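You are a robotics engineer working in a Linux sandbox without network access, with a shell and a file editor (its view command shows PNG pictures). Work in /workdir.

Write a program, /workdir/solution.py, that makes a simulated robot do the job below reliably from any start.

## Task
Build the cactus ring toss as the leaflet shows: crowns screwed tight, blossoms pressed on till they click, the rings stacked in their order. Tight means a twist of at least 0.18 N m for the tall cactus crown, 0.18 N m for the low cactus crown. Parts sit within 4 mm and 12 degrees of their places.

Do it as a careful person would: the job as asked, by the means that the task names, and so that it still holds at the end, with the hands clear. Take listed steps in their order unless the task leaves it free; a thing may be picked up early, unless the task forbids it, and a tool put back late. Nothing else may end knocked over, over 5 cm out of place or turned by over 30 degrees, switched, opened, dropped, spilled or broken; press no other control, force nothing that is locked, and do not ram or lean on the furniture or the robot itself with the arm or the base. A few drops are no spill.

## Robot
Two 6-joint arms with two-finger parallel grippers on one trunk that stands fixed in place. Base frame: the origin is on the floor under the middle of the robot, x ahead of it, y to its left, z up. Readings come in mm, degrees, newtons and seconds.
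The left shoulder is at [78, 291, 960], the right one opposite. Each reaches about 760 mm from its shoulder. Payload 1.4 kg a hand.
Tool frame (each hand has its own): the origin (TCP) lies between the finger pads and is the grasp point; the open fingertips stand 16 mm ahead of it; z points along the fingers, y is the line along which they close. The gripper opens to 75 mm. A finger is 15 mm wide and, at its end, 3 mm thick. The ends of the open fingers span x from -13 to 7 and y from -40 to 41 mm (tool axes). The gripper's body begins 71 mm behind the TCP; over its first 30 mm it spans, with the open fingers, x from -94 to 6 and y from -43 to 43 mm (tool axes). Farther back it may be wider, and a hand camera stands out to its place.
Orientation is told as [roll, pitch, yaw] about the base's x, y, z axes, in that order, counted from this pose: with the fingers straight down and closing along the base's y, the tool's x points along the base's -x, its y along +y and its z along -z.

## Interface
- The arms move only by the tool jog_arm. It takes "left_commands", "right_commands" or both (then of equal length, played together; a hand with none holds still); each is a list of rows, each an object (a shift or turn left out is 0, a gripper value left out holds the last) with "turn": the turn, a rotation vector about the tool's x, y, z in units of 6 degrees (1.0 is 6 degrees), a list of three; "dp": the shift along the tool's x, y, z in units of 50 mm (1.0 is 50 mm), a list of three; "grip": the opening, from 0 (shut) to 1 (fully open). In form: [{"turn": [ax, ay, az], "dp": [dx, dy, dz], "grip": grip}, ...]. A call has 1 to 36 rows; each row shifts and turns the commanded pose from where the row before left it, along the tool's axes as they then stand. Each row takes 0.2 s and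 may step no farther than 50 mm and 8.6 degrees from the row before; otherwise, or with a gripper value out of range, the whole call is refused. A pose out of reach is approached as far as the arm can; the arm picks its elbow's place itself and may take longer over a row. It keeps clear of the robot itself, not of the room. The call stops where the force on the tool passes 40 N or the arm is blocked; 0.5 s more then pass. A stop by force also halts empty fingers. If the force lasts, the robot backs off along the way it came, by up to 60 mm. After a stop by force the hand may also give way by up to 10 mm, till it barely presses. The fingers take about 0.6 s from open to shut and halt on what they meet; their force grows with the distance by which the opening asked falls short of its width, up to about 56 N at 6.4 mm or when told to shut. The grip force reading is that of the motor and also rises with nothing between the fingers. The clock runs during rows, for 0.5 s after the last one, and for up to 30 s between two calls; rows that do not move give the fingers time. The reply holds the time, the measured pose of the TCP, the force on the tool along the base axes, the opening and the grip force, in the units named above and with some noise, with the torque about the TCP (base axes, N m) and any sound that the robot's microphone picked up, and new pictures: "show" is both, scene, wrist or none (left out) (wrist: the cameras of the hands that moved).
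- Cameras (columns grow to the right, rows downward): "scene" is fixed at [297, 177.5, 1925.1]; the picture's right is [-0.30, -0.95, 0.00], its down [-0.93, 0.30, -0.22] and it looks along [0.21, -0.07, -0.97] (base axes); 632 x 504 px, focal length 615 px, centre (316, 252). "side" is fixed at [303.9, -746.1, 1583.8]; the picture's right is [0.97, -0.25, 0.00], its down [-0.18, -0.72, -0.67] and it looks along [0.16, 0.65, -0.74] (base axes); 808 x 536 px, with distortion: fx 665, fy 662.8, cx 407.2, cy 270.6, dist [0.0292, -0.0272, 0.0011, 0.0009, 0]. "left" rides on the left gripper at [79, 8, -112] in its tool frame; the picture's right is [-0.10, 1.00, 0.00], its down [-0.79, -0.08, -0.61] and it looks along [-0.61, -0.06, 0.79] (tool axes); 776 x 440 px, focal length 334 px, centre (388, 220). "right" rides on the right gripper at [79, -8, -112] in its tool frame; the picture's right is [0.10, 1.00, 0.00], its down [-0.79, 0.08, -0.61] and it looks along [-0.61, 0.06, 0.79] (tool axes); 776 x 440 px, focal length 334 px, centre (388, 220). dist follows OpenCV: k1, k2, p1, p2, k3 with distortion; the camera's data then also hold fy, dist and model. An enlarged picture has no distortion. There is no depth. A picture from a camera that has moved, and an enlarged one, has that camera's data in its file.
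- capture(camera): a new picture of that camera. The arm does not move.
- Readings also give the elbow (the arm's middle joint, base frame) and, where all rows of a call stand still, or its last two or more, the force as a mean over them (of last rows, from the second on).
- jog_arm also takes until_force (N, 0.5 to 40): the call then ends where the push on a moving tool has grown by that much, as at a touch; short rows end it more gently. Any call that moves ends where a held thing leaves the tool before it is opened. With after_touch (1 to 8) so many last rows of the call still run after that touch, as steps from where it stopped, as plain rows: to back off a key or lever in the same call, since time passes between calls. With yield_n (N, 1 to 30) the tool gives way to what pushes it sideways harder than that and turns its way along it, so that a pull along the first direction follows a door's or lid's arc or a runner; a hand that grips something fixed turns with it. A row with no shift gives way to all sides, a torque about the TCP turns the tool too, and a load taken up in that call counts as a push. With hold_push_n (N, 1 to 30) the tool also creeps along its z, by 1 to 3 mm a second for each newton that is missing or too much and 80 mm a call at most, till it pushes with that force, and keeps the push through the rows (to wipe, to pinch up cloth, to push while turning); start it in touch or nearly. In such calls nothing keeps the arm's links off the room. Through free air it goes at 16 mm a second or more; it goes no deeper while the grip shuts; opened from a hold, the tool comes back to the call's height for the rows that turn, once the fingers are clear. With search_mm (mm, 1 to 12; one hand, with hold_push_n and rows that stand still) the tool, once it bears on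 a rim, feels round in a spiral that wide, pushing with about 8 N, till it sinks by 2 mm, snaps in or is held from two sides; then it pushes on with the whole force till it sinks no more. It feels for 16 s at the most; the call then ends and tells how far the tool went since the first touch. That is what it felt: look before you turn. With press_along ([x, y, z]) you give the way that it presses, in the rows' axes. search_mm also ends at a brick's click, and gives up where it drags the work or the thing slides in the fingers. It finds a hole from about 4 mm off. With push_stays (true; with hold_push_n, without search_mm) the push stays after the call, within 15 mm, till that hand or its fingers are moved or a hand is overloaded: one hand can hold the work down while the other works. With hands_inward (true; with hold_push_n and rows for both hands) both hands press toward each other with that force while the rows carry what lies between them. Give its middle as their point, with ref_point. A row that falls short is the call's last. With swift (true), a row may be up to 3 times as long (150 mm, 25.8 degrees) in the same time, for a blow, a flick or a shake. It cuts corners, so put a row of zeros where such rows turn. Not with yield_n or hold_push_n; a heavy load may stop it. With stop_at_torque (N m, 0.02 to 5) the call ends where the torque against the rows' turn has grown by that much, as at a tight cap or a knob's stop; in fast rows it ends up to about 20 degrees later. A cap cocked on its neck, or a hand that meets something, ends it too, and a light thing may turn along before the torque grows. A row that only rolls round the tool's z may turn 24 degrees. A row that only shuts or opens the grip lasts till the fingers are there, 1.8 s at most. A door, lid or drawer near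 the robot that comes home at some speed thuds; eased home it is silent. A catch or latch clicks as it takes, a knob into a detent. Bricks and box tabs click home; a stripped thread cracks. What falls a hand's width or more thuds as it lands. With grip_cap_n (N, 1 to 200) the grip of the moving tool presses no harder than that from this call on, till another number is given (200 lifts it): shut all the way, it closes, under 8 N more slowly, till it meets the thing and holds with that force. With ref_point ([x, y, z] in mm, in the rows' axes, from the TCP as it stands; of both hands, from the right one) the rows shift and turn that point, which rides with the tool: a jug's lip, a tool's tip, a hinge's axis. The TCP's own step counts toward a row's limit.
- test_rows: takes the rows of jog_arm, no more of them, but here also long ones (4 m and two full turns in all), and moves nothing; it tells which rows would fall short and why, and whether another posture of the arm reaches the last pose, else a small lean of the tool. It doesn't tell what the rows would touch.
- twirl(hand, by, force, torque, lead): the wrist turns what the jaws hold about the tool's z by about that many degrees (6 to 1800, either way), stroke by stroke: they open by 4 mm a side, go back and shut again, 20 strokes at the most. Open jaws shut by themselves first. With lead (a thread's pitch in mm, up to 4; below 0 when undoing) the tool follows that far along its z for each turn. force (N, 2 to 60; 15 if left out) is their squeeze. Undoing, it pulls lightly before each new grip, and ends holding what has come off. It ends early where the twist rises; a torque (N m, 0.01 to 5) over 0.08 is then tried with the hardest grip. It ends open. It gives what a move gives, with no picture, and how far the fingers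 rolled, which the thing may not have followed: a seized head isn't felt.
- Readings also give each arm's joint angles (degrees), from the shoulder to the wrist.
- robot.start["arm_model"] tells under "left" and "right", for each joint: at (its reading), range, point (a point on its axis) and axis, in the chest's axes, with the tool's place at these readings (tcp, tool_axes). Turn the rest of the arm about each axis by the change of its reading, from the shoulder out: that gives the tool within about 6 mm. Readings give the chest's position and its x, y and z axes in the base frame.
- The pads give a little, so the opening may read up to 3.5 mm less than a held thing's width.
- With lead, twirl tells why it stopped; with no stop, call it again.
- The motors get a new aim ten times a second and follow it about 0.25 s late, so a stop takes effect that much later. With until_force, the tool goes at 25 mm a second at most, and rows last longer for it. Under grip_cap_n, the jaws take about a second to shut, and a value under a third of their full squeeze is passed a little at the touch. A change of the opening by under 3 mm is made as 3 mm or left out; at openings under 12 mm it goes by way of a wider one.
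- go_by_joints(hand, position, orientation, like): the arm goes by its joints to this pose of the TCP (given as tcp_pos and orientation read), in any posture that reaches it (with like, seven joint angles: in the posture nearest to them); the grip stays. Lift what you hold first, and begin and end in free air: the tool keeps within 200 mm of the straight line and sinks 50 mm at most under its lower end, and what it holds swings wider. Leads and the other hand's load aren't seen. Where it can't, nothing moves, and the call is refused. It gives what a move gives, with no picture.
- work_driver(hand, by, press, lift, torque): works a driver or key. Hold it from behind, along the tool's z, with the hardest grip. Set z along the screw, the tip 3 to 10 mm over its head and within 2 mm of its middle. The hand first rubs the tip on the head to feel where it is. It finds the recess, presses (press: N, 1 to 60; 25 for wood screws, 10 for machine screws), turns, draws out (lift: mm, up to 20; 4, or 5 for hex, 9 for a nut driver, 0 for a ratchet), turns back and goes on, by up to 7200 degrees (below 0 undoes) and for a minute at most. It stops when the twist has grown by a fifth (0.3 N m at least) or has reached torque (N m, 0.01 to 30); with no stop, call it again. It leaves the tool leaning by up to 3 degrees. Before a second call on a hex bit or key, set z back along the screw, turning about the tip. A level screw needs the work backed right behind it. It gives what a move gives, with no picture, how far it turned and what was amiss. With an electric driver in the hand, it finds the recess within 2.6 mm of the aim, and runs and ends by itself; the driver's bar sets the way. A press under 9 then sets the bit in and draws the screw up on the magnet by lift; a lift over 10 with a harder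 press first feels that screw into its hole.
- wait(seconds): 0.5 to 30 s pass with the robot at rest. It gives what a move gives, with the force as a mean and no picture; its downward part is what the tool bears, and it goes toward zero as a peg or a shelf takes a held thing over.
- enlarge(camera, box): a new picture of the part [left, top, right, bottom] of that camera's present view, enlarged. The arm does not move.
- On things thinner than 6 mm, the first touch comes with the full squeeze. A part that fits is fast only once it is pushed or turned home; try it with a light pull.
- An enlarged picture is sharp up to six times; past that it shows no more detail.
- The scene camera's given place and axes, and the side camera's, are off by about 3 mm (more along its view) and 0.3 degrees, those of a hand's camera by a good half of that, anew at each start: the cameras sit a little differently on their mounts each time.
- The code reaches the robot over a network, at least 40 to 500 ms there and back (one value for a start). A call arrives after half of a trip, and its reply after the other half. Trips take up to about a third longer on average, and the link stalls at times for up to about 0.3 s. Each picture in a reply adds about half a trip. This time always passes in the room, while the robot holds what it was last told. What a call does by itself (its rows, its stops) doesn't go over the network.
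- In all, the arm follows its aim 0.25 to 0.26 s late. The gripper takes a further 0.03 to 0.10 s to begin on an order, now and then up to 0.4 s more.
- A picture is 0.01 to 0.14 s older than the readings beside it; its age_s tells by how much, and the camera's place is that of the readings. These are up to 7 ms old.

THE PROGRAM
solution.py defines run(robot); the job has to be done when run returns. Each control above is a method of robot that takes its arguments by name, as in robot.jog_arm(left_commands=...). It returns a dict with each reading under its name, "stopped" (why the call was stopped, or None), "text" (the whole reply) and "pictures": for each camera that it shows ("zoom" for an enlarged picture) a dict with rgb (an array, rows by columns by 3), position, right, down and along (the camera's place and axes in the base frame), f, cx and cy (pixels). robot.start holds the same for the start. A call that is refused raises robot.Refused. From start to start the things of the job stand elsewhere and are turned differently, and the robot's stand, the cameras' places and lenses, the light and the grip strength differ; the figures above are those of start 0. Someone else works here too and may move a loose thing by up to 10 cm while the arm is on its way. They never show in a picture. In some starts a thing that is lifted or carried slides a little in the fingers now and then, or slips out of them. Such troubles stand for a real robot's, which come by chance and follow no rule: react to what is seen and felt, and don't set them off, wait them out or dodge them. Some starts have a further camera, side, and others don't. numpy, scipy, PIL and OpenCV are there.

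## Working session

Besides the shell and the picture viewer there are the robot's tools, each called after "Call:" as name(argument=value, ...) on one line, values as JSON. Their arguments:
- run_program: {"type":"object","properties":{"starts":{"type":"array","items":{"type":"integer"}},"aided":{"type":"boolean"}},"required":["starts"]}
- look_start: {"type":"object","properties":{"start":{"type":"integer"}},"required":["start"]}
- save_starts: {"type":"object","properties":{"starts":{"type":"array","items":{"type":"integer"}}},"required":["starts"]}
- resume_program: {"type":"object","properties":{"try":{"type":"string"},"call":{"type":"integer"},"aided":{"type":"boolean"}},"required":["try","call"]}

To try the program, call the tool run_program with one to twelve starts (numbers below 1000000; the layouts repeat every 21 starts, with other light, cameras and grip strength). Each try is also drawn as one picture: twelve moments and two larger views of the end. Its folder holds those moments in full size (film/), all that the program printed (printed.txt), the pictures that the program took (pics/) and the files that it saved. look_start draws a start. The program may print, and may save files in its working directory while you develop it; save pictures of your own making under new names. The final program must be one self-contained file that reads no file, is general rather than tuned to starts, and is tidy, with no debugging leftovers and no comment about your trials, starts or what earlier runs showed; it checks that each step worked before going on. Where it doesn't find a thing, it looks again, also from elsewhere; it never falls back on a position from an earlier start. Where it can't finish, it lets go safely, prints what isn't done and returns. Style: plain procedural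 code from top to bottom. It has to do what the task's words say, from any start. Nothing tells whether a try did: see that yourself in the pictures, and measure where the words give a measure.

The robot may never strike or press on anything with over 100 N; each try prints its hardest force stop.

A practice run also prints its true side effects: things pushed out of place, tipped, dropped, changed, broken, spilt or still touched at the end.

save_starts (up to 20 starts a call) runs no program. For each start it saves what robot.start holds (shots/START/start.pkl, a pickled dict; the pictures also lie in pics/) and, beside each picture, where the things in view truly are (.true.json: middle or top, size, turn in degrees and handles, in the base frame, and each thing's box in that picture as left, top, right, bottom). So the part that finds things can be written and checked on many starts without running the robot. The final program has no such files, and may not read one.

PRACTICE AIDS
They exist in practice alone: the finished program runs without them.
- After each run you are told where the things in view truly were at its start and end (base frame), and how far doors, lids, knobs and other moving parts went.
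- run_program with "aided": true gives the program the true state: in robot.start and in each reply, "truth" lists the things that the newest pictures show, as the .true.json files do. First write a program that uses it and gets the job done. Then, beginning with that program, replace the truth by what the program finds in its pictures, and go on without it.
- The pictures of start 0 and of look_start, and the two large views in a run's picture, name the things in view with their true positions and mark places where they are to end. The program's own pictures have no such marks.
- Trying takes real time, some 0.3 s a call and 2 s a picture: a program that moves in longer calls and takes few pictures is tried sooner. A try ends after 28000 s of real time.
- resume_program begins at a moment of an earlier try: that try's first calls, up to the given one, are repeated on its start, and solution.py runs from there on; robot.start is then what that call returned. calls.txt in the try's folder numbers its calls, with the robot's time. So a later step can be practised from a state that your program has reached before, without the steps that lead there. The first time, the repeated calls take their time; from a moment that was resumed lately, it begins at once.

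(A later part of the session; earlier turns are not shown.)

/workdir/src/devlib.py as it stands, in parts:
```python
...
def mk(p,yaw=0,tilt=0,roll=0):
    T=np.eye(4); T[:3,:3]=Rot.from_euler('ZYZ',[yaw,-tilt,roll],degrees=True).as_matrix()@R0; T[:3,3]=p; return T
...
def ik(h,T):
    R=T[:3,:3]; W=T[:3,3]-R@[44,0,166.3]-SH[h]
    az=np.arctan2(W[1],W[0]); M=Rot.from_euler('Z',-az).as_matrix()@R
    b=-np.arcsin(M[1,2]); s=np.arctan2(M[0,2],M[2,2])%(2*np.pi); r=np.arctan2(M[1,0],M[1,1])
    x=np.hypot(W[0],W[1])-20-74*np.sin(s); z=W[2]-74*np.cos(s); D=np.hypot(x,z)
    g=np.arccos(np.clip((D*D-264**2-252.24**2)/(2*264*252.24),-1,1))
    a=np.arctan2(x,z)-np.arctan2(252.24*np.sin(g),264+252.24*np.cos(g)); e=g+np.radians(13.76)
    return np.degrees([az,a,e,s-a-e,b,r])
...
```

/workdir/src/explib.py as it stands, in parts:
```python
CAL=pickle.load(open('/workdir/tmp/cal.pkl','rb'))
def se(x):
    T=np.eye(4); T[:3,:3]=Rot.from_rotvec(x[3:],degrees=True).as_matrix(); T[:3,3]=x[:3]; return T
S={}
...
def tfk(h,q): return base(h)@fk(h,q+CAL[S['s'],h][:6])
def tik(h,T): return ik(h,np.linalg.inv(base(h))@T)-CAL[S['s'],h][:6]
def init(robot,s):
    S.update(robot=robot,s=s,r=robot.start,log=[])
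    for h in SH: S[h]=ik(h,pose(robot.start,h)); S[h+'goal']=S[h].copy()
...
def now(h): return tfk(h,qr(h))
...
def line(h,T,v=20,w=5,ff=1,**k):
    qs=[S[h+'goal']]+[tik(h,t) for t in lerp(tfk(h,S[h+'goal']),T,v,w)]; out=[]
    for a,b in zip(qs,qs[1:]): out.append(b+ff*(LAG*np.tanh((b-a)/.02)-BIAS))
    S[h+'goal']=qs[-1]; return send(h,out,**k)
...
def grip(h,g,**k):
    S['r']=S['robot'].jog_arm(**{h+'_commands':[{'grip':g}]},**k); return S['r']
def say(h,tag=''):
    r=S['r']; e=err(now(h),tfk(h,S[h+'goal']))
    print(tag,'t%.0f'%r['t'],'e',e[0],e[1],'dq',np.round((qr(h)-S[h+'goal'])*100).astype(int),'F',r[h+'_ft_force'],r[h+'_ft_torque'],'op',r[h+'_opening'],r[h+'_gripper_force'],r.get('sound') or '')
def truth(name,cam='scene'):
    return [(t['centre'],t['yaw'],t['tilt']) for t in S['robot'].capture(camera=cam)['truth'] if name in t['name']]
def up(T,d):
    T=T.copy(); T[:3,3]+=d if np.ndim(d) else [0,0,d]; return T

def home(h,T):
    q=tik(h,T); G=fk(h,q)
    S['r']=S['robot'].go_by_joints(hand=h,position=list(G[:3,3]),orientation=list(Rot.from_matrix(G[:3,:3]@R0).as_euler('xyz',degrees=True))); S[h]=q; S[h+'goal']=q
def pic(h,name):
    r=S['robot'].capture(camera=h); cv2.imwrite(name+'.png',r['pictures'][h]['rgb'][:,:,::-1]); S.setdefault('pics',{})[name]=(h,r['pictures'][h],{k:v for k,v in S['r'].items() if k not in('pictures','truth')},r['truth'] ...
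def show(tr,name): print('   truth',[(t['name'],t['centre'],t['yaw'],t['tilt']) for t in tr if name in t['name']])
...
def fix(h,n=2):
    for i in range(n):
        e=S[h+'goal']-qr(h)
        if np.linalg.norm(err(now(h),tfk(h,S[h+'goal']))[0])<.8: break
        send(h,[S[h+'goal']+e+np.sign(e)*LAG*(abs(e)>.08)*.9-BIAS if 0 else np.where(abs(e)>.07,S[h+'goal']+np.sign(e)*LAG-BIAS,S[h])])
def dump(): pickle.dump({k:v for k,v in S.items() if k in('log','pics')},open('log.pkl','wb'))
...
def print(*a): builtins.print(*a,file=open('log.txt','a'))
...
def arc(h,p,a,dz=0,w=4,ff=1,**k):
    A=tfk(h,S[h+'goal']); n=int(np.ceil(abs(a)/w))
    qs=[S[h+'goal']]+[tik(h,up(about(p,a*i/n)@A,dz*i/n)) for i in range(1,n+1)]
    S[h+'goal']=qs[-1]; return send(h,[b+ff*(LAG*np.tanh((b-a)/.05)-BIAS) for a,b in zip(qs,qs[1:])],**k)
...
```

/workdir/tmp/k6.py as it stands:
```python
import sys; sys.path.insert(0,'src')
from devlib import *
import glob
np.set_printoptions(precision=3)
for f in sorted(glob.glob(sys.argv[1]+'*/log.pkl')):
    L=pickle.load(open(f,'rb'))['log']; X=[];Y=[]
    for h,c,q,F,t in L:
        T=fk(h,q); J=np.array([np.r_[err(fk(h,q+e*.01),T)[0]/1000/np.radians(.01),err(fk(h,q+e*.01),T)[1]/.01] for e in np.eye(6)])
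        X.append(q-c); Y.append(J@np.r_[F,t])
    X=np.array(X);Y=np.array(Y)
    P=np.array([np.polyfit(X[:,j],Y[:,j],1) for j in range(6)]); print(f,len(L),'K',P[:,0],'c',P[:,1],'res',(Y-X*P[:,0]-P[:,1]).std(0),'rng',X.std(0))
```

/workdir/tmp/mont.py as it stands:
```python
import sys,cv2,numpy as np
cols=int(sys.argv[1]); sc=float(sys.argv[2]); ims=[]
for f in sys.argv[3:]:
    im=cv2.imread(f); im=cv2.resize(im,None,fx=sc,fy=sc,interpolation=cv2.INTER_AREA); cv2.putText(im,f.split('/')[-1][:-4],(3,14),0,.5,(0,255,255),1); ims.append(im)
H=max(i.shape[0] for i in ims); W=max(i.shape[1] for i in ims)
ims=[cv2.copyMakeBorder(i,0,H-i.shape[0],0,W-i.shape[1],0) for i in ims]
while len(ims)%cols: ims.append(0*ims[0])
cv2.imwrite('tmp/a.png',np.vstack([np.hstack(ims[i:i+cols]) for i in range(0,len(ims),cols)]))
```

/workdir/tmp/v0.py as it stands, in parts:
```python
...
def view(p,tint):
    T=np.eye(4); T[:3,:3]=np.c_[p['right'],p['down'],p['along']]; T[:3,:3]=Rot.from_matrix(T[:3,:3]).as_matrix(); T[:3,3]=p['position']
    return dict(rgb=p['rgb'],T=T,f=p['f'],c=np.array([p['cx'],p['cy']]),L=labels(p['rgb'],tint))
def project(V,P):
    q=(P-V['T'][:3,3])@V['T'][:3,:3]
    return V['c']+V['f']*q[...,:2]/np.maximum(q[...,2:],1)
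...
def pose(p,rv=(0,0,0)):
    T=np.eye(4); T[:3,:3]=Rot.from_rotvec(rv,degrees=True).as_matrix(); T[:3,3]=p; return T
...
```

```bash
cd /workdir && cut -c1-210 runs/012_start1/log.txt | head -75; cut -c1-210 runs/012_start3/log.txt; python tmp/k6.py runs/012
```

```text
at t10 e [ 0.1  0.5 -0.1] [ 0.1 -0.2 -0.1] dq [  2 -18  21 -25 -15   0] F [4.0, -0.2, -1.7] [0.03, -0.01, -0.07] op 56.0 0.0 
gripped t13 e [0.5 0.3 0.3] [-0.1 -0.3  0.3] dq [ 18 -21  22 -27  18  -3] F [3.1, 0.9, -1.0] [-0.02, 0.03, -0.01] op 32.3 17.9 
   truth [('tall cactus crown', [324.0, 246.0, 886.0], -60.0, 92), ('low cactus crown', [397.0, 56.0, 737.0], -15.0, 90)]
over t24 e [-1.4 -0.1 -1.3] [ 0.2  0.4 -0.1] dq [-7 -1  7 31  4  7] F [1.7, 0.1, -1.3] [-0.01, 0.07, -0.04] op 32.3 18.1 
   truth [('tall cactus crown', [551.0, 132.0, 905.0], -151.0, 4)]
z0 t26 e [ 0.  -0.6  1.5] [-0.1 -0.2 -0. ] dq [ -6 -17   3  -7  -3  -1] F [1.1, -0.9, 1.9] [0.02, 0.08, -0.08] op 32.3 18.1 
z-4 t27 e [ 1.7 -0.5  5.3] [-0.4 -0.8 -0. ] dq [  7 -47  -3 -40   7   8] F [0.4, -1.2, 2.5] [0.04, 0.1, -0.04] op 32.3 18.6 
z-8 t28 e [ 3.2 -2.1  8.9] [-0.7 -1.4 -0.1] dq [ -4 -65 -23 -62  -1  -2] F [-0.8, -0.5, 4.0] [0.04, 0.12, -0.05] op 32.3 17.8 
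z-12 t30 e [ 5.1 -2.5 12.6] [-1. -2. -0.] dq [   3  -87  -26 -116    3    4] F [0.0, -0.6, 4.1] [0.02, 0.1, -0.04] op 32.3 18.7 
   truth [('tall cactus crown', [557.0, 129.0, 902.0], -151.0, 1)]
stroke 0 bottom z 870.76945277915
 turn t32 e [ 6.4 -5.3 12.7] [-1.3 -2.4 -0.5] dq [ -14  -40  -50 -175   47  -30] F [-4.2, -0.6, 2.0] [-0.03, -0.13, 0.06] op 32.3 17.9 
 turn t34 e [ 4.4 -6.5 12.6] [-1.4 -1.9 -0.9] dq [ -25  -51  -55 -141  112  -62] F [-6.2, -1.5, 1.8] [-0.02, -0.02, 0.09] op 32.3 17.7 
t: 34.5 []
   truth [('tall cactus crown', [576.0, 97.0, 768.0], -101.0, 128)]
   truth [('game board', [555.0, 30.0, 795.0], -90.0, 0)]
 back t38 e [-0.1  0.2 -0.6] [ 0.3  0.  -0.1] dq [-1  6  4 -8 -2 28] F [-5.3, 3.4, 0.7] [-0.06, -0.02, -0.11] op 46.3 0.1 
 grip t41 e [-0.   0.  -0.1] [ 0.3 -0.   0.1] dq [-10   8  -6   0 -28  15] F [-2.5, 1.4, -0.1] [0.0, -0.06, -0.04] op 0.0 22.6 
stroke 1 bottom z 857.9107622521354
 turn t43 e [ 0.1 -1.1 -2.1] [-0.1  0.4  0.3] dq [-18  36 -31  31 -33 -40] F [-0.7, -0.9, 1.0] [0.0, 0.03, 0.04] op 0.0 22.5 
 turn t45 e [ 0.1 -0.1 -0.4] [-0.1  0.2  0.2] dq [ -1   8  -2  -6  -8 -30] F [-4.8, -0.9, -0.1] [0.01, -0.06, 0.07] op 0.0 22.1 
t: 45.3 []
   truth [('tall cactus crown', [576.0, 97.0, 768.0], -101.0, 128)]
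   truth [('game board', [555.0, 30.0, 795.0], -90.0, 0)]
 back t51 e [-0.5  0.8  0.1] [ 0.1  0.2 -0.5] dq [ 20 -22  21   3  59  44] F [-3.9, 1.6, -0.3] [-0.04, -0.04, -0.04] op 46.1 0.1 
 grip t54 e [-0.4  0.2  0. ] [0.1 0.1 0.1] dq [ -4  -3  -8  31 -13  -7] F [-2.3, 1.9, 1.3] [0.01, 0.06, -0.07] op 0.0 11.9 
stroke 2 bottom z 857.9960062691096
 turn t56 e [ 0.6  0.  -0.6] [-0.3  0.   0. ] dq [ 10  18  -7 -17  20 -19] F [0.6, -0.6, 0.6] [0.04, 0.07, 0.07] op 0.0 12.2 
 turn t58 e [-0.4 -0.1  0.4] [-0.   0.1  0.4] dq [-10 -19  19 -12 -35 -35] F [-4.2, 1.4, 0.1] [-0.01, -0.08, 0.08] op 0.0 12.0 
t: 58.4 []
   truth [('tall cactus crown', [576.0, 97.0, 768.0], -101.0, 128)]
   truth [('game board', [555.0, 30.0, 795.0], -90.0, 0)]
 back t65 e [-0.  -0.7  0.6] [-0.1  0.  -0. ] dq [ -6  -5 -10  16   3  -7] F [1.6, 0.1, 1.7] [0.03, 0.07, -0.04] op 46.8 0.1 
 grip t68 e [-0.1 -0.5 -0.5] [-0.1 -0.2  0.1] dq [ -8   5  22 -45 -12 -13] F [0.9, 0.2, 1.5] [0.01, 0.06, 0.02] op 0.0 13.6 
stroke 3 bottom z 857.5461052304881
 turn t70 e [ 0.4 -0.4 -0.5] [-0.1  0.1  0.2] dq [ -4  17 -16   5 -12 -27] F [-2.6, 0.6, 1.4] [-0.05, 0.05, 0.01] op 0.0 13.5 
 turn t72 e [-0.1  0.2 -0.3] [ 0.  -0.1 -0.1] dq [  3   1  14 -21   7  11] F [-6.8, 0.1, 0.8] [-0.01, -0.06, 0.12] op 0.0 14.2 
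t: 72.0 []
   truth [('tall cactus crown', [576.0, 97.0, 768.0], -101.0, 128)]
   truth [('game board', [555.0, 30.0, 795.0], -90.0, 0)]
 back t78 e [ 0.3  1.  -0.4] [-0.1 -0.1  0.1] dq [ 13   2  18 -34   7   5] F [-3.3, 1.9, 0.3] [-0.04, 0.0, 0.01] op 46.5 0.0 
 grip t81 e [0.5 1.6 0. ] [0.  0.  0.4] dq [ 12   5 -13  21 -26 -20] F [-1.8, -0.5, 0.8] [-0.02, -0.02, 0.03] op 0.0 18.6 
stroke 4 bottom z 858.0241787026156
 turn t83 e [-0.5 -0.8 -0.9] [-0.2  0.2  0.1] dq [ -9  10  -3   8  -5 -34] F [-2.5, 1.0, 0.4] [-0.02, -0.02, 0.1] op 0.0 18.9 
 turn t85 e [-0.7 -0.2  0.5] [-0.  -0.2  0. ] dq [ -5 -22  40 -41  -6  -2] F [-5.7, 0.7, 0.4] [-0.01, -0.06, 0.08] op 0.0 18.8 
t: 85.0 []
   truth [('tall cactus crown', [576.0, 97.0, 768.0], -101.0, 128)]
   truth [('game board', [555.0, 30.0, 795.0], -90.0, 0)]
 back t89 e [-0.5  0.2  0. ] [ 0.   0.2 -0.2] dq [  6 -11  -1  28  24  10] F [-3.7, 3.3, 0.5] [-0.03, -0.06, -0.11] op 46.5 0.1 
 grip t92 e [-0.  -0.2  0. ] [ 0.1  0.1 -0.1] dq [ -1   2 -14  24   5   8] F [-2.1, 1.0, 0.8] [-0.03, -0.03, -0.02] op 0.0 18.6 
stroke 5 bottom z 858.0107458242496
 turn t94 e [ 0.  -0.7 -1. ] [ 0.2  0.1 -0.1] dq [-11  19 -15  12  -9  10] F [-0.3, 0.6, 1.7] [0.01, 0.08, 0.07] op 0.0 19.0 
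 turn t96 e [-0.4  0.3  0.1] [ 0.1 -0.   0.2] dq [ -4 -15  23 -15 -25 -14] F [-7.7, -0.5, 0.4] [-0.02, -0.06, 0.12] op 0.0 18.4 
t: 96.2 []
   truth [('tall cactus crown', [576.0, 97.0, 768.0], -101.0, 128)]
   truth [('game board', [555.0, 30.0, 795.0], -90.0, 0)]
 back t103 e [-0.1  0.5  0.1] [ 0.1  0.  -0.1] dq [ 6 -8  9 -3  9 14] F [-4.7, 3.4, 1.8] [0.03, 0.07, -0.02] op 46.5 0.0 
 grip t106 e [ 1.9 -1.4  2.4] [-0.4 -0.4 -0.1] dq [  0   1 -38  -5  14 -11] F [0.2, 0.7, 1.4] [0.0, 0.0, -0.02] op 0.0 18.1 
stroke 6 bottom z 860.4621986076587
 turn t108 e [-0.7 -0.4 -0.8] [-0.3  0.3  0.1] dq [ -3   3   5   7   2 -36] F [-2.2, 1.1, 0.6] [-0.01, -0.02, 0.08] op 0.0 18.9 
 turn t110 e [-1.  -0.3  0.6] [-0.3  0.2 -0.1] dq [  4 -15  13   4  26 -21] F [-6.3, 0.3, -0.4] [-0.04, -0.06, 0.12] op 0.0 18.8 
t: 109.8 []
   truth [('tall cactus crown', [576.0, 97.0, 768.0], -101.0, 128)]
   truth [('game board', [555.0, 30.0, 795.0], -90.0, 0)]
 back t115 e [-0.   0.4  0.5] [-0.   0.2  0. ] dq [  7  -8 -21  51  10  -8] F [-0.2, 0.1, 0.5] [0.03, 0.0, -0.06] op 46.2 0.1 
 grip t118 e [-0.4  1.8 -0.1] [0.1 0.2 0.4] dq [ 10  -7 -11  55 -24 -19] F [-0.2, -0.5, 1.6] [0.02, 0.01, 0.02] op 0.0 20.2 
stroke 7 bottom z 857.892608940482
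 turn t120 e [-1.2 -1.1 -1.3] [-0.1  0.2  0.2] dq [-21   4  14  -3 -27 -36] F [-3.8, 1.3, 1.3] [0.02, 0.03, 0.06] op 0.0 20.5 
 turn t122 e [-0.7 -0.7  0.8] [-0.2 -0.1  0.3] dq [-13 -26  37 -42 -23 -41] F [-4.7, 1.0, 0.0] [0.02, -0.11, 0.04] op 0.0 20.7 
t: 122.3 []
   truth [('tall cactus crown', [576.0, 97.0, 768.0], -101.0, 128)]
   truth [('game board', [555.0, 30.0, 795.0], -90.0, 0)]
 back t128 e [-0.  -0.4  1.1] [-0.1  0.  -0. ] dq [ -2 -13 -10  23   6  -5] F [-0.7, 0.7, 2.3] [0.02, 0.01, 0.08] op 46.3 0.2 
 grip t131 e [-1.1 -1.  -0.8] [-0.   0.1 -0.2] dq [-13  -3  15  -2   8  -6] F [0.8, 0.5, 0.8] [0.06, -0.01, -0.01] op 0.0 18.6 
stroke 8 bottom z 857.2066613837084
at t11 e [ 55.1  85.9 111.2] [-26.8 -19.4  52.7] dq [ 2067 -2739  1726  -794  1673 -3204] F [-6.5, 3.8, -1.3] [-0.04, -0.06, 0.03] op 55.9 0.1 
gripped t15 e [ 55.2  86.5 109.4] [-26.3 -19.1  52.4] dq [ 2064 -2632  1574  -700  1650 -3177] F [-2.3, 1.5, 0.0] [-0.03, -0.02, 0.06] op 0.0 11.8 
   truth [('tall cactus crown', [374.0, -162.0, 737.0], -36.0, 90), ('low cactus crown', [459.0, 34.0, 737.0], -18.0, 90)]
down t22 e [-36.3 -90.9  94.4] [-12.3  16.7  10.7] dq [-1870 -4707     3  5910 -1546 -2641] F [3.3, 0.3, -1.2] [0.06, 0.06, 0.01] op 0.0 11.8 
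   truth [('low cactus crown', [459.0, 34.0, 737.0], -18.0, 90)]
at t33 e [  9.7 -61.  105.5] [-13.5  16.4  10.8] dq [ -137  -199 -2781  4019  1096 -1841] F [3.1, -0.1, 1.2] [-0.03, 0.0, -0.06] op 43.9 0.1 
gripped t35 e [  9.7 -59.9 104.1] [-13.3  16.2  11. ] dq [ -136  -201 -2750  3988  1062 -1846] F [0.0, 0.4, -0.2] [0.02, 0.01, 0.0] op 0.0 0.2 
   truth [('cactus blossom', [353.0, -43.0, 727.0], -129.0, 0), ('cactus blossom', [481.0, 187.0, 727.0], 92.0, 0)]
over t42 e [ 57.8  -5.5 137.6] [-14.8  14.8   5.3] dq [ 1025  1122 -5398  4759  2088  -268] F [-3.0, 1.8, -1.8] [-0.05, -0.02, -0.02] op 0.0 0.0 
   truth [('cactus blossom', [353.0, -43.0, 727.0], -129.0, 0), ('cactus blossom', [481.0, 187.0, 727.0], 92.0, 0)]
   truth [('low cactus crown', [459.0, 34.0, 737.0], -18.0, 90)]
z0 t44 e [ 51.3  -4.6 120.6] [-13.8  16.6   5.5] dq [ 1001  1058 -4943  4578  2090  -275] F [6.3, -2.9, 1.7] [0.02, 0.04, -0.03] op 0.0 0.0 
z-3 t44 e [ 50.1  -4.7 119.9] [-13.7  16.7   5.6] dq [  993   988 -4812  4531  2087  -284] F [7.3, -3.2, 1.2] [-0.02, 0.03, -0.03] op 0.0 0.1 
z-6 t46 e [ 49.2  -6.2 121.8] [-13.8  16.7   5.4] dq [  977   934 -4768  4533  2092  -291] F [6.5, -2.8, 1.1] [-0.03, 0.02, -0.02] op 0.0 0.0 
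F2 t46 e [ 44.9  -5.4 122.4] [-13.4  17.3   5.5] dq [  960   890 -4709  4588  2087  -296] F [-2.4, 1.4, -1.9] [-0.03, -0.06, -0.04] op 0.0 0.0 
[]
F4 t47 e [ 39.1  -3.8 117.4] [-12.9  18.4   5.5] dq [  950   855 -4543  4578  2103  -294] F [2.8, -1.6, 1.0] [-0.01, -0.01, 0.04] op 0.0 0.0 
[]
F6 t48 e [ 29.1  -1.2 109.1] [-12.2  20.3   5.4] dq [  935   788 -4243  4539  2147  -277] F [10.5, -5.4, 1.2] [0.06, 0.03, 0.03] op 0.0 0.0 
[]
   truth [('cactus blossom', [353.0, -43.0, 727.0], -129.0, 0), ('cactus blossom', [481.0, 187.0, 727.0], 92.0, 0)]
   truth [('low cactus crown', [459.0, 34.0, 737.0], -18.0, 90)]
F9 t49 e [17.   0.7 99.2] [-11.   22.4   4.9] dq [  893   740 -3938  4504  2177  -232] F [5.5, -2.3, 0.9] [0.03, 0.04, 0.07] op 0.0 0.0 
[]
F12 t50 e [ 5.5  3.5 92.7] [-10.2  24.3   4.4] dq [  865   665 -3654  4491  2219  -187] F [6.9, -3.4, 1.0] [0.11, 0.06, 0.02] op 0.0 0.0 
[]
F16 t50 e [-10.3   5.8  83.6] [-8.9 27.1  3.4] dq [  813   630 -3366  4520  2289   -98] F [5.3, -2.4, -0.5] [0.04, 0.01, 0.04] op 0.0 0.1 
[]
   truth [('cactus blossom', [353.0, -43.0, 727.0], -129.0, 0), ('cactus blossom', [481.0, 187.0, 727.0], 92.0, 0)]
   truth [('low cactus crown', [459.0, 34.0, 737.0], -18.0, 90)]
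F20 t52 e [-29.7  11.2  72.5] [-7.4 30.1  3. ] dq [  762   538 -2913  4486  2333   -57] F [8.6, -4.5, -0.4] [0.07, 0.0, 0.06] op 0.0 0.2 
[]
F25 t52 e [-49.4  16.3  63.8] [-5.7 33.4  2.1] dq [  705   491 -2566  4536  2399    28] F [7.4, -4.6, -0.5] [0.03, 0.01, 0.05] op 0.0 0.0 
[]
F30 t53 e [-73.7  24.4  55.2] [-4.1 37.3  1.3] dq [  653   387 -2078  4553  2490   124] F [6.4, -3.2, -1.3] [0.06, -0.01, 0.0] op 0.0 0.1 
[]
   truth [('cactus blossom', [353.0, -43.0, 727.0], -129.0, 0), ('cactus blossom', [481.0, 187.0, 727.0], 92.0, 0)]
   truth [('low cactus crown', [459.0, 34.0, 737.0], -18.0, 90)]
   truth [('cactus blossom', [353.0, -43.0, 727.0], -129.0, 0), ('cactus blossom', [481.0, 187.0, 727.0], 92.0, 0)]
   truth [('low cactus crown', [459.0, 34.0, 737.0], -18.0, 90)]
runs/012_start1/log.pkl 71 K [ 1.997  0.242  1.613 -0.366 -0.297  0.237] c [ 0.131 -0.014  0.103  0.336 -0.018  0.029] res [0.506 0.539 0.556 0.446 0.261 0.097] rng [0.206 0.512 0.492 0.62  0.52  0.405]
runs/012_start10/log.pkl 8 K [1.383 0.215 2.955 1.172 0.317 0.144] c [-0.221 -0.165  0.653  0.282  0.099 -0.034] res [0.192 0.754 0.494 0.705 0.107 0.03 ] rng [0.841 0.983 0.507 0.812 0.659 0.338]
runs/012_start3/log.pkl 34 K [ 0.014 -0.006  0.008 -0.018 -0.002 -0.001] c [ 0.14  -0.076 -0.072  0.43  -0.001 -0.066] res [0.44  0.949 1.793 1.556 0.112 0.17 ] rng [11.06  19.052 30.539 23.341 11.404 12.426]
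```

```bash
cd /workdir
head -12 runs/012_start3/calls.txt | cut -c1-300; python tmp/mont.py 2 1 runs/012_start1/g0.png runs/012_start1/g1.png runs/012_start1/a0.png runs/012_start1/a1.png
```

```text
1 2.0 s go_by_joints
2 3.0 s go_by_joints
3 5.2 s jog_arm
4 7.0 s jog_arm
5 9.4 s jog_arm
6 10.2 s jog_arm
7 11.0 s jog_arm
8 11.1 s capture
9 15.1 s jog_arm
10 17.4 s jog_arm
11 17.4 s capture
12 20.4 s jog_arm
```

View /workdir/tmp/a.png

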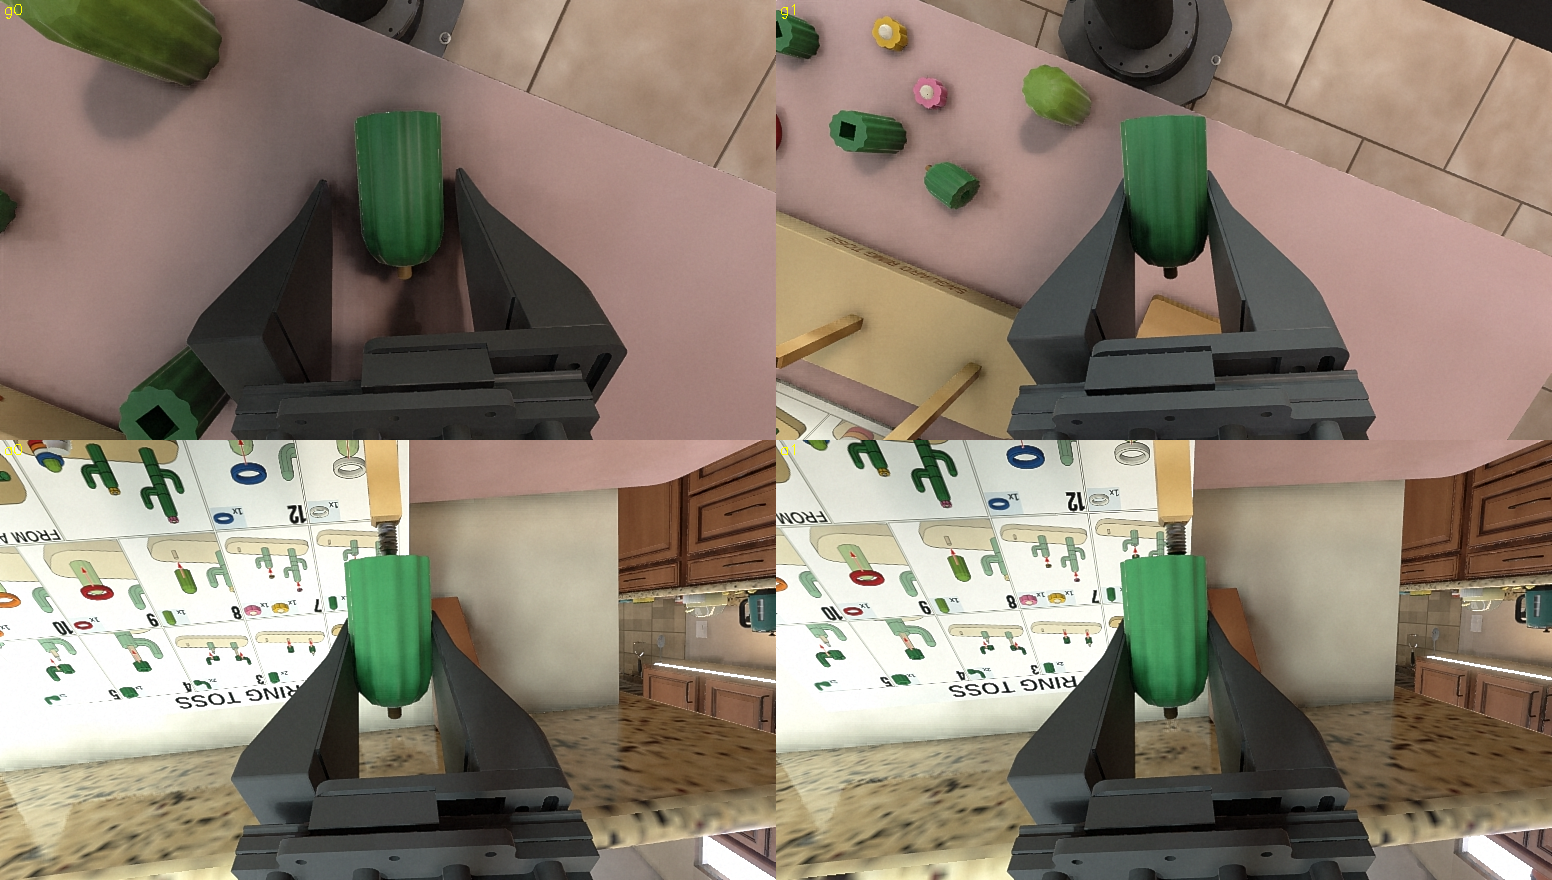

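```bash
cd /workdir && cat > tmp/t1.py <<'EOF'
import sys; sys.path.insert(0,'tmp')
exec(open('src/devlib.py').read()); exec(open('src/explib.py').read()); del print
import v0
S['s']=1
P=pickle.load(open('runs/012_start1/log.pkl','rb'))['pics']
for n in ('g0','g1','a0','a1'):
    h,p,r,tr=P[n]; V=v0.view(p,np.zeros(2)); T=pose(r,h); Tt=tfk(h,ik(h,T)); V['T']=Tt@np.linalg.inv(T)@V['T']@se(CAL[1,h][11:])
    c=[t for t in tr if 'tall' in t['name']][0]
    print(n,c,'\n  centre px',v0.project(V,np.array(c['centre'])),'in tool',(np.linalg.inv(Tt)@np.r_[c['centre'],1])[:3],'stud',v0.project(V,np.array([[555,135.3,853.4],[555,135.3,870]])),'tcp px',v0.project(V,Tt[:3,3]))
EOF
python tmp/t1.py; python - <<'EOF'
exec(open('/workdir/src/devlib.py').read())
print(ik('left',mk([465,45,891],-108,-40)),ik('left',mk([465,45,741],-108,-40)))
EOF
```

```text
g0 {'name': 'tall cactus crown', 'centre': [322.0, 249.0, 737.0], 'size': [34.0, 34.0, 65.0], 'yaw': -63.0, 'tilt': 90, 'foot_top_z': [720.0, 754.0]} 
  centre px [391.27 205.34] in tool [-2.12 -0.41  3.3 ] stud [[ -742.22  1252.88]
 [-1192.84  1677.21]] tcp px [391.84 205.7 ]
g1 {'name': 'tall cactus crown', 'centre': [324.0, 246.0, 886.0], 'size': [34.0, 34.0, 65.0], 'yaw': -60.0, 'tilt': 92, 'foot_top_z': [863.0, 909.0]} 
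  centre px [385.44 202.87] in tool [-1.34 -3.4   4.18] stud [[ 81.37 474.83]
 [ 53.23 501.  ]] tcp px [393.33 205.38]
a0 {'name': 'tall cactus crown', 'centre': [551.0, 132.0, 905.0], 'size': [34.0, 34.0, 65.0], 'yaw': -151.0, 'tilt': 4, 'foot_top_z': [871.0, 939.0]} 
  centre px [384.77 201.32] in tool [ 1.39 -2.73  2.18] stud [[380.97  71.65]
 [384.64 114.27]] tcp px [391.78 206.66]
a1 {'name': 'tall cactus crown', 'centre': [557.0, 129.0, 902.0], 'size': [34.0, 34.0, 65.0], 'yaw': -151.0, 'tilt': 1, 'foot_top_z': [869.0, 935.0]} 
  centre px [385.36 203.7 ] in tool [ 0.84 -3.24  1.19] stud [[393.96  75.71]
 [396.55 121.04]] tcp px [393.5  206.45]
[-47.1  79.6  13.8 108.8 -34.2  54. ] [-47.1  95.4  13.8  93.  -34.2  54. ]
```

```bash
cd /workdir && sed -n 1,22p runs/012_start1/calls.txt | tr '\n' ';'; cat > exp/e7.py <<'EOF'
def run(robot):
    init(robot,1); h='left'
    try: one(robot)
    finally: dump()
def one(robot):
    h='left'; A=now(h); home(h,up(A,10)); say(h,'home')
    P=mk(A[:3,3]+[1.4,0,-4.7],7,62); line(h,up(P,15)); line(h,up(P,5),v=3); say(h); show(pic(h,'a0'),'tall')
    for dy in (0,1.5):
      for dx in (0,1.5,3,4.5):
        Q=up(P,[dx,dy,0]); line(h,up(Q,8)); line(h,up(Q,4),v=2); fix(h); say(h,'at %g %g'%(dx,dy)); line(h,up(Q,-4),v=2); say(h,'  down'); show(pic(h,'p%g_%g'%(dx,dy)),'tall')
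    print(robot.jog_arm(left_commands=[{'dp':[0,0,0]},{'dp':[-.6,0,0]}]+[{'dp':[-.6,0,.8]}]*6)['text'])
EOF
cat src/devlib.py src/explib.py exp/e7.py > solution.py
```

```text
1 1.9 s go_by_joints;2 3.0 s go_by_joints;3 5.1 s jog_arm;4 7.3 s jog_arm;5 9.2 s jog_arm;6 10.0 s jog_arm;7 10.2 s capture;8 12.7 s jog_arm;9 15.0 s jog_arm;10 15.2 s capture;11 18.6 s jog_arm;12 20.7 s jog_arm;13 22.4 s jog_arm;14 23.2 s jog_arm;15 24.1 s jog_arm;16 24.3 s capture;17 25.9 s jog_arm;18 27.2 s jog_arm;19 28.5 s jog_arm;20 29.8 s jog_arm;21 29.9 s capture;22 32.2 s jog_arm;
```

Call:
resume_program(try="012_start1", call=15, aided=true)

```text
start 1: the program ran to its end; ended at 74 s after 50 calls; force stops 0; side effects: toss tall crown is still touched; picture: runs/013_start1/film.png
truly, at the start (base frame, mm): game board middle [555.0, 30.0, 795.0], turned -90.0 degrees; long trunk piece middle [438.0, 193.0, 740.0], turned 58.0 degrees; cactus arm middle [702.0, 291.0, 734.0], turned -30.0 degrees; short trunk piece middle [330.0, -116.0, 731.0], turned 122.0 degrees; cactus arm middle [628.0, 395.0, 750.0], turned -67.0 degrees; long trunk piece middle [382.0, -17.0, 740.0], turned -86.0 degrees; cactus arm middle [540.0, 294.0, 746.0], turned -82.0 degrees; barrel cactus middle [294.0, 133.0, 752.0], turned -156.0 degrees; toss ring middle [425.0, -145.0, 725.0], turned -36.0 degrees; toss ring middle [443.0, -285.0, 725.0], turned 12.0 degrees; toss ring middle [592.0, -229.0, 725.0], turned 6.0 degrees; toss ring middle [696.0, -366.0, 725.0], turned 1.0 degrees; tall cactus crown middle [322.0, 249.0, 737.0], turned -63.0 degrees; cactus blossom middle [331.0, 15.0, 727.0], turned 121.0 degrees; low cactus crown middle [397.0, 56.0, 737.0],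 turned -15.0 degrees; cactus blossom middle [297.0, -33.0, 727.0], turned -16.0 degrees
truly, at the end (base frame, mm): game board middle [555.0, 30.0, 795.0], turned -90.0 degrees; long trunk piece middle [438.0, 193.0, 740.0], turned 58.0 degrees; cactus arm middle [702.0, 291.0, 734.0], turned -30.0 degrees; short trunk piece middle [330.0, -116.0, 731.0], turned 122.0 degrees; cactus arm middle [628.0, 395.0, 750.0], turned -67.0 degrees; long trunk piece middle [382.0, -17.0, 740.0], turned -86.0 degrees; cactus arm middle [540.0, 294.0, 746.0], turned -82.0 degrees; barrel cactus middle [294.0, 133.0, 752.0], turned -156.0 degrees; toss ring middle [425.0, -145.0, 725.0], turned -36.0 degrees; toss ring middle [443.0, -285.0, 725.0], turned 12.0 degrees; toss ring middle [592.0, -229.0, 725.0], turned 6.0 degrees; toss ring middle [696.0, -366.0, 725.0], turned 1.0 degrees; tall cactus crown middle [746.0, 167.0, 956.0], turned -151.0 degrees; cactus blossom middle [331.0, 15.0, 727.0], turned 121.0 degrees; low cactus crown middle [397.0, 56.0, 737.0], turned -15.0 degrees; cactus blossom middle [297.0, -33.0, 727.0], turned -16.0 degrees
```

```bash
cd /workdir && d=$(ls -d runs/* | tail -1); echo $d; cut -c1-200 $d/log.txt | head -34
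```

```text
runs/013_start1
home t25 e [ -2.9   1.6 -11.5] [0.7 1.4 0.1] dq [ -2 102  29  31  -4  -7] F [-0.3, 0.9, -3.1] [0.0, -0.06, 0.02] op 32.3 18.4 
 t27 e [-1.3  1.5 -3.4] [0.1 0.7 0.1] dq [ 14  16   5  55  18 -16] F [-3.1, 1.5, 1.4] [0.02, 0.1, 0.02] op 32.3 18.4 
   truth [('tall cactus crown', [551.0, 134.0, 903.0], -151.0, 3)]
at 0 0 t30 e [-0.2  0.1 -0.4] [-0.3 -0.1 -0. ] dq [  6  -5  27 -34  17 -18] F [-0.7, -0.2, 1.1] [-0.03, -0.01, -0.02] op 32.3 17.9 
  down t32 e [ 1.6 -0.3  3.5] [-0.5 -0.5 -0. ] dq [ 14 -29  -1 -36  25 -12] F [0.2, -0.5, 1.6] [0.0, 0.12, -0.06] op 32.3 18.4 
   truth [('tall cactus crown', [555.0, 133.0, 901.0], -151.0, 2)]
at 1.5 0 t36 e [-1.   0.2 -1.6] [0.2 0.4 0.1] dq [ -5  10  -9  48 -10  -6] F [-4.9, 2.6, 0.2] [-0.04, -0.01, -0.05] op 32.3 17.6 
  down t38 e [0.5 0.  3.2] [-0.2 -0.5  0.1] dq [  1 -36  13 -29  -9  -3] F [0.8, 0.4, 1.9] [0.04, 0.09, -0.05] op 32.2 17.6 
   truth [('tall cactus crown', [555.0, 133.0, 901.0], -151.0, 2)]
at 3 0 t42 e [-1.7  0.8 -1.5] [0.2 0.2 0.1] dq [ -5 -10  37  -2 -15   2] F [-2.6, 3.2, -0.2] [-0.02, 0.04, -0.05] op 32.2 17.6 
  down t43 e [0.  0.7 3.2] [-0.  -0.4  0.1] dq [  2 -44  14  -6 -18   7] F [-0.2, 0.3, 1.7] [-0.02, 0.13, -0.02] op 32.2 17.6 
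   truth [('tall cactus crown', [555.0, 133.0, 901.0], -151.0, 2)]
at 4.5 0 t47 e [-2.   1.4 -2.6] [0.2 0.6 0.1] dq [ 5 -3 20 50  5 -6] F [-1.7, 1.9, 0.0] [0.04, 0.04, -0.04] op 32.2 18.4 
  down t49 e [-1.5  0.5 -1.5] [ 0.2  0.5 -0. ] dq [-1 -4  4 55  6 -2] F [0.0, -0.1, 1.1] [0.04, 0.07, 0.01] op 32.2 17.3 
   truth [('tall cactus crown', [556.0, 134.0, 896.0], -151.0, 3)]
at 0 1.5 t53 e [-1.6  0.6 -2.4] [ 0.1  0.6 -0. ] dq [  2   6   5  54  13 -10] F [-2.1, 1.3, 1.1] [0.07, 0.1, 0.02] op 32.2 17.8 
  down t55 e [ 1.4 -0.5  4. ] [-0.4 -0.6 -0.1] dq [  7 -35   4 -44  14  -1] F [0.0, 0.3, 2.0] [0.06, 0.09, -0.01] op 32.2 17.9 
   truth [('tall cactus crown', [554.0, 133.0, 901.0], -151.0, 2)]
at 1.5 1.5 t58 e [-0.5 -0.2  0.1] [-0.1 -0.1 -0. ] dq [ -3 -12  21 -18   6  -6] F [-0.6, 0.9, 1.7] [0.03, 0.08, -0.02] op 32.2 18.0 
  down t60 e [ 0.7 -0.9  3.4] [-0.2 -0.4 -0. ] dq [ -5 -31 -11  -2  -2  -6] F [1.2, 0.8, 2.9] [0.01, 0.11, -0.01] op 32.2 17.6 
   truth [('tall cactus crown', [555.0, 133.0, 901.0], -151.0, 2)]
at 3 1.5 t64 e [-1.  -0.   0.8] [-0.   0.  -0.1] dq [ -3 -28  18  13   7  -3] F [-2.7, 2.9, 1.0] [0.01, 0.01, -0.04] op 32.2 17.4 
  down t65 e [-0.1 -0.2  3.4] [-0.2 -0.3 -0.1] dq [  2 -50  13  -1  13   7] F [1.6, 0.5, 2.6] [0.03, 0.1, -0.07] op 32.2 17.6 
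   truth [('tall cactus crown', [555.0, 133.0, 901.0], -151.0, 2)]
at 4.5 1.5 t70 e [-1.6  1.2 -1. ] [ 0.2  0.4 -0. ] dq [  6 -18  23  36   8   9] F [-3.7, 0.9, 0.4] [0.02, 0.0, -0.02] op 32.2 17.6 
  down t71 e [-1.7  0.9 -0.2] [ 0.1  0.2 -0. ] dq [  0 -29  39   9   0   4] F [0.8, 0.0, 1.4] [0.06, 0.09, -0.02] op 32.2 17.8 
   truth [('tall cactus crown', [555.0, 134.0, 897.0], -151.0, 2)]
t: 73.6
left_tcp_pos: [742.4, 162.4, 958.8]
left_orientation: [-1.2, -63.1, 10.7]
left_ft_force: [-2.5, 0.0, 1.6]
left_ft_torque: [-0.03, -0.05, 0.07]
left_opening: 32.2
left_gripper_force: 17.4
```

```bash
cd /workdir && tail -n +1 runs/013_start1/calls.txt | tr '\n' ';' | cut -c1-2000; tail -n +35 runs/013_start1/log.txt | grep -v '^left\|^right\|^chest'
```

```text
1 1.9 s go_by_joints;2 3.0 s go_by_joints;3 5.1 s jog_arm;4 7.3 s jog_arm;5 9.2 s jog_arm;6 10.0 s jog_arm;7 10.2 s capture;8 12.7 s jog_arm;9 15.0 s jog_arm;10 15.2 s capture;11 18.6 s jog_arm;12 20.7 s jog_arm;13 22.4 s jog_arm;14 23.2 s jog_arm;15 24.1 s jog_arm;16 25.0 s go_by_joints;17 25.9 s jog_arm;18 27.4 s jog_arm;19 27.5 s capture;20 28.6 s jog_arm;21 29.8 s jog_arm;22 31.5 s jog_arm;23 31.7 s capture;24 32.8 s jog_arm;25 34.0 s jog_arm;26 35.1 s jog_arm;27 35.9 s jog_arm;28 37.6 s jog_arm;29 37.8 s capture;30 38.8 s jog_arm;31 39.9 s jog_arm;32 40.8 s jog_arm;33 41.6 s jog_arm;34 43.1 s jog_arm;35 43.3 s capture;36 44.3 s jog_arm;37 45.6 s jog_arm;38 46.5 s jog_arm;39 47.3 s jog_arm;40 49.0 s jog_arm;41 49.2 s capture;42 50.2 s jog_arm;43 51.5 s jog_arm;44 52.3 s jog_arm;45 53.2 s jog_arm;46 54.8 s jog_arm;47 55.0 s capture;48 56.0 s jog_arm;49 57.1 s jog_arm;50 58.0 s jog_arm;51 59.6 s jog_arm;52 59.8 s capture;53 60.9 s jog_arm;54 61.9 s jog_arm;55 62.8 s jog_arm;56 63.7 s jog_arm;57 65.4 s jog_arm;58 65.5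 s capture;59 66.6 s jog_arm;60 67.9 s jog_arm;61 68.7 s jog_arm;62 69.6 s jog_arm;63 71.3 s jog_arm;64 71.5 s capture;65 73.6 s jog_arm;
```

```bash
cd /workdir && cat > exp/e8.py <<'EOF'
def run(robot):
    init(robot,1); h='left'
    try: one(robot)
    finally: dump()
def extra(): return [l for l in S['r']['text'].split('\n') if not l.startswith(('left','right','chest','t:'))]
def one(robot):
    h='left'; A=now(h); home(h,A); say(h,'home'); z0=A[2,3]-896+32.5
    for z in (-3,-6,-9,-12):
        line(h,up(A,z),v=2); say(h,'z%d'%z); print(now(h)[2,3]-z0,extra())
    show(pic(h,'a0'),'tall'); B=now(h); B=mk(B[:3,3],7,62); S[h+'goal']=tik(h,B); p=np.r_[B[:2,3],0]; line(h,up(B,-2))
    arc(h,p,-28); say(h,'first'); arc(h,p,-28); say(h,'second'); print(extra())
    for k in range(22):
        grip(h,.62); tr=pic(h,'s%d'%k); show(tr,'tall')
        arc(h,p,60,w=7); fix(h,1); grip(h,0,grip_cap_n=12); say(h,' grip')
        arc(h,p,-60,w=5); say(h,' turn'); print('   ',extra())
    show(pic(h,'end'),'tall'); print(truth('board'))
EOF
cat src/devlib.py src/explib.py exp/e8.py > solution.py
```

```text
(no output)
```

Call:
resume_program(try="013_start1", call=40, aided=true)

```text
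start 1: the program ran to its end; ended at 280 s after 142 calls; force stops 0; side effects: toss tall crown is still touched; picture: runs/014_start1/film.png
truly, at the start (base frame, mm): game board middle [555.0, 30.0, 795.0], turned -90.0 degrees; long trunk piece middle [438.0, 193.0, 740.0], turned 58.0 degrees; cactus arm middle [702.0, 291.0, 734.0], turned -30.0 degrees; short trunk piece middle [330.0, -116.0, 731.0], turned 122.0 degrees; cactus arm middle [628.0, 395.0, 750.0], turned -67.0 degrees; long trunk piece middle [382.0, -17.0, 740.0], turned -86.0 degrees; cactus arm middle [540.0, 294.0, 746.0], turned -82.0 degrees; barrel cactus middle [294.0, 133.0, 752.0], turned -156.0 degrees; toss ring middle [425.0, -145.0, 725.0], turned -36.0 degrees; toss ring middle [443.0, -285.0, 725.0], turned 12.0 degrees; toss ring middle [592.0, -229.0, 725.0], turned 6.0 degrees; toss ring middle [696.0, -366.0, 725.0], turned 1.0 degrees; tall cactus crown middle [322.0, 249.0, 737.0], turned -63.0 degrees; cactus blossom middle [331.0, 15.0, 727.0], turned 121.0 degrees; low cactus crown middle [397.0, 56.0, 737.0], turned -15.0 degrees; cactus blossom middle [297.0, -33.0, 727.0], turned -16.0 degrees
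truly, at the end (base frame, mm): game board middle [556.0, 30.0, 795.0], turned -90.0 degrees; long trunk piece middle [438.0, 193.0, 740.0], turned 58.0 degrees; cactus arm middle [702.0, 291.0, 734.0], turned -30.0 degrees; short trunk piece middle [330.0, -116.0, 731.0], turned 122.0 degrees; cactus arm middle [628.0, 395.0, 750.0], turned -67.0 degrees; long trunk piece middle [382.0, -17.0, 740.0], turned -86.0 degrees; cactus arm middle [540.0, 294.0, 746.0], turned -82.0 degrees; barrel cactus middle [294.0, 133.0, 752.0], turned -156.0 degrees; toss ring middle [425.0, -145.0, 725.0], turned -36.0 degrees; toss ring middle [443.0, -285.0, 725.0], turned 12.0 degrees; toss ring middle [592.0, -229.0, 725.0], turned 6.0 degrees; toss ring middle [696.0, -366.0, 725.0], turned 1.0 degrees; tall cactus crown middle [556.0, 135.0, 890.0], turned -151.0 degrees; cactus blossom middle [331.0, 15.0, 727.0], turned 121.0 degrees; low cactus crown middle [397.0, 56.0, 737.0], turned -15.0 degrees; cactus blossom middle [297.0, -33.0, 727.0], turned -16.0 degrees
```

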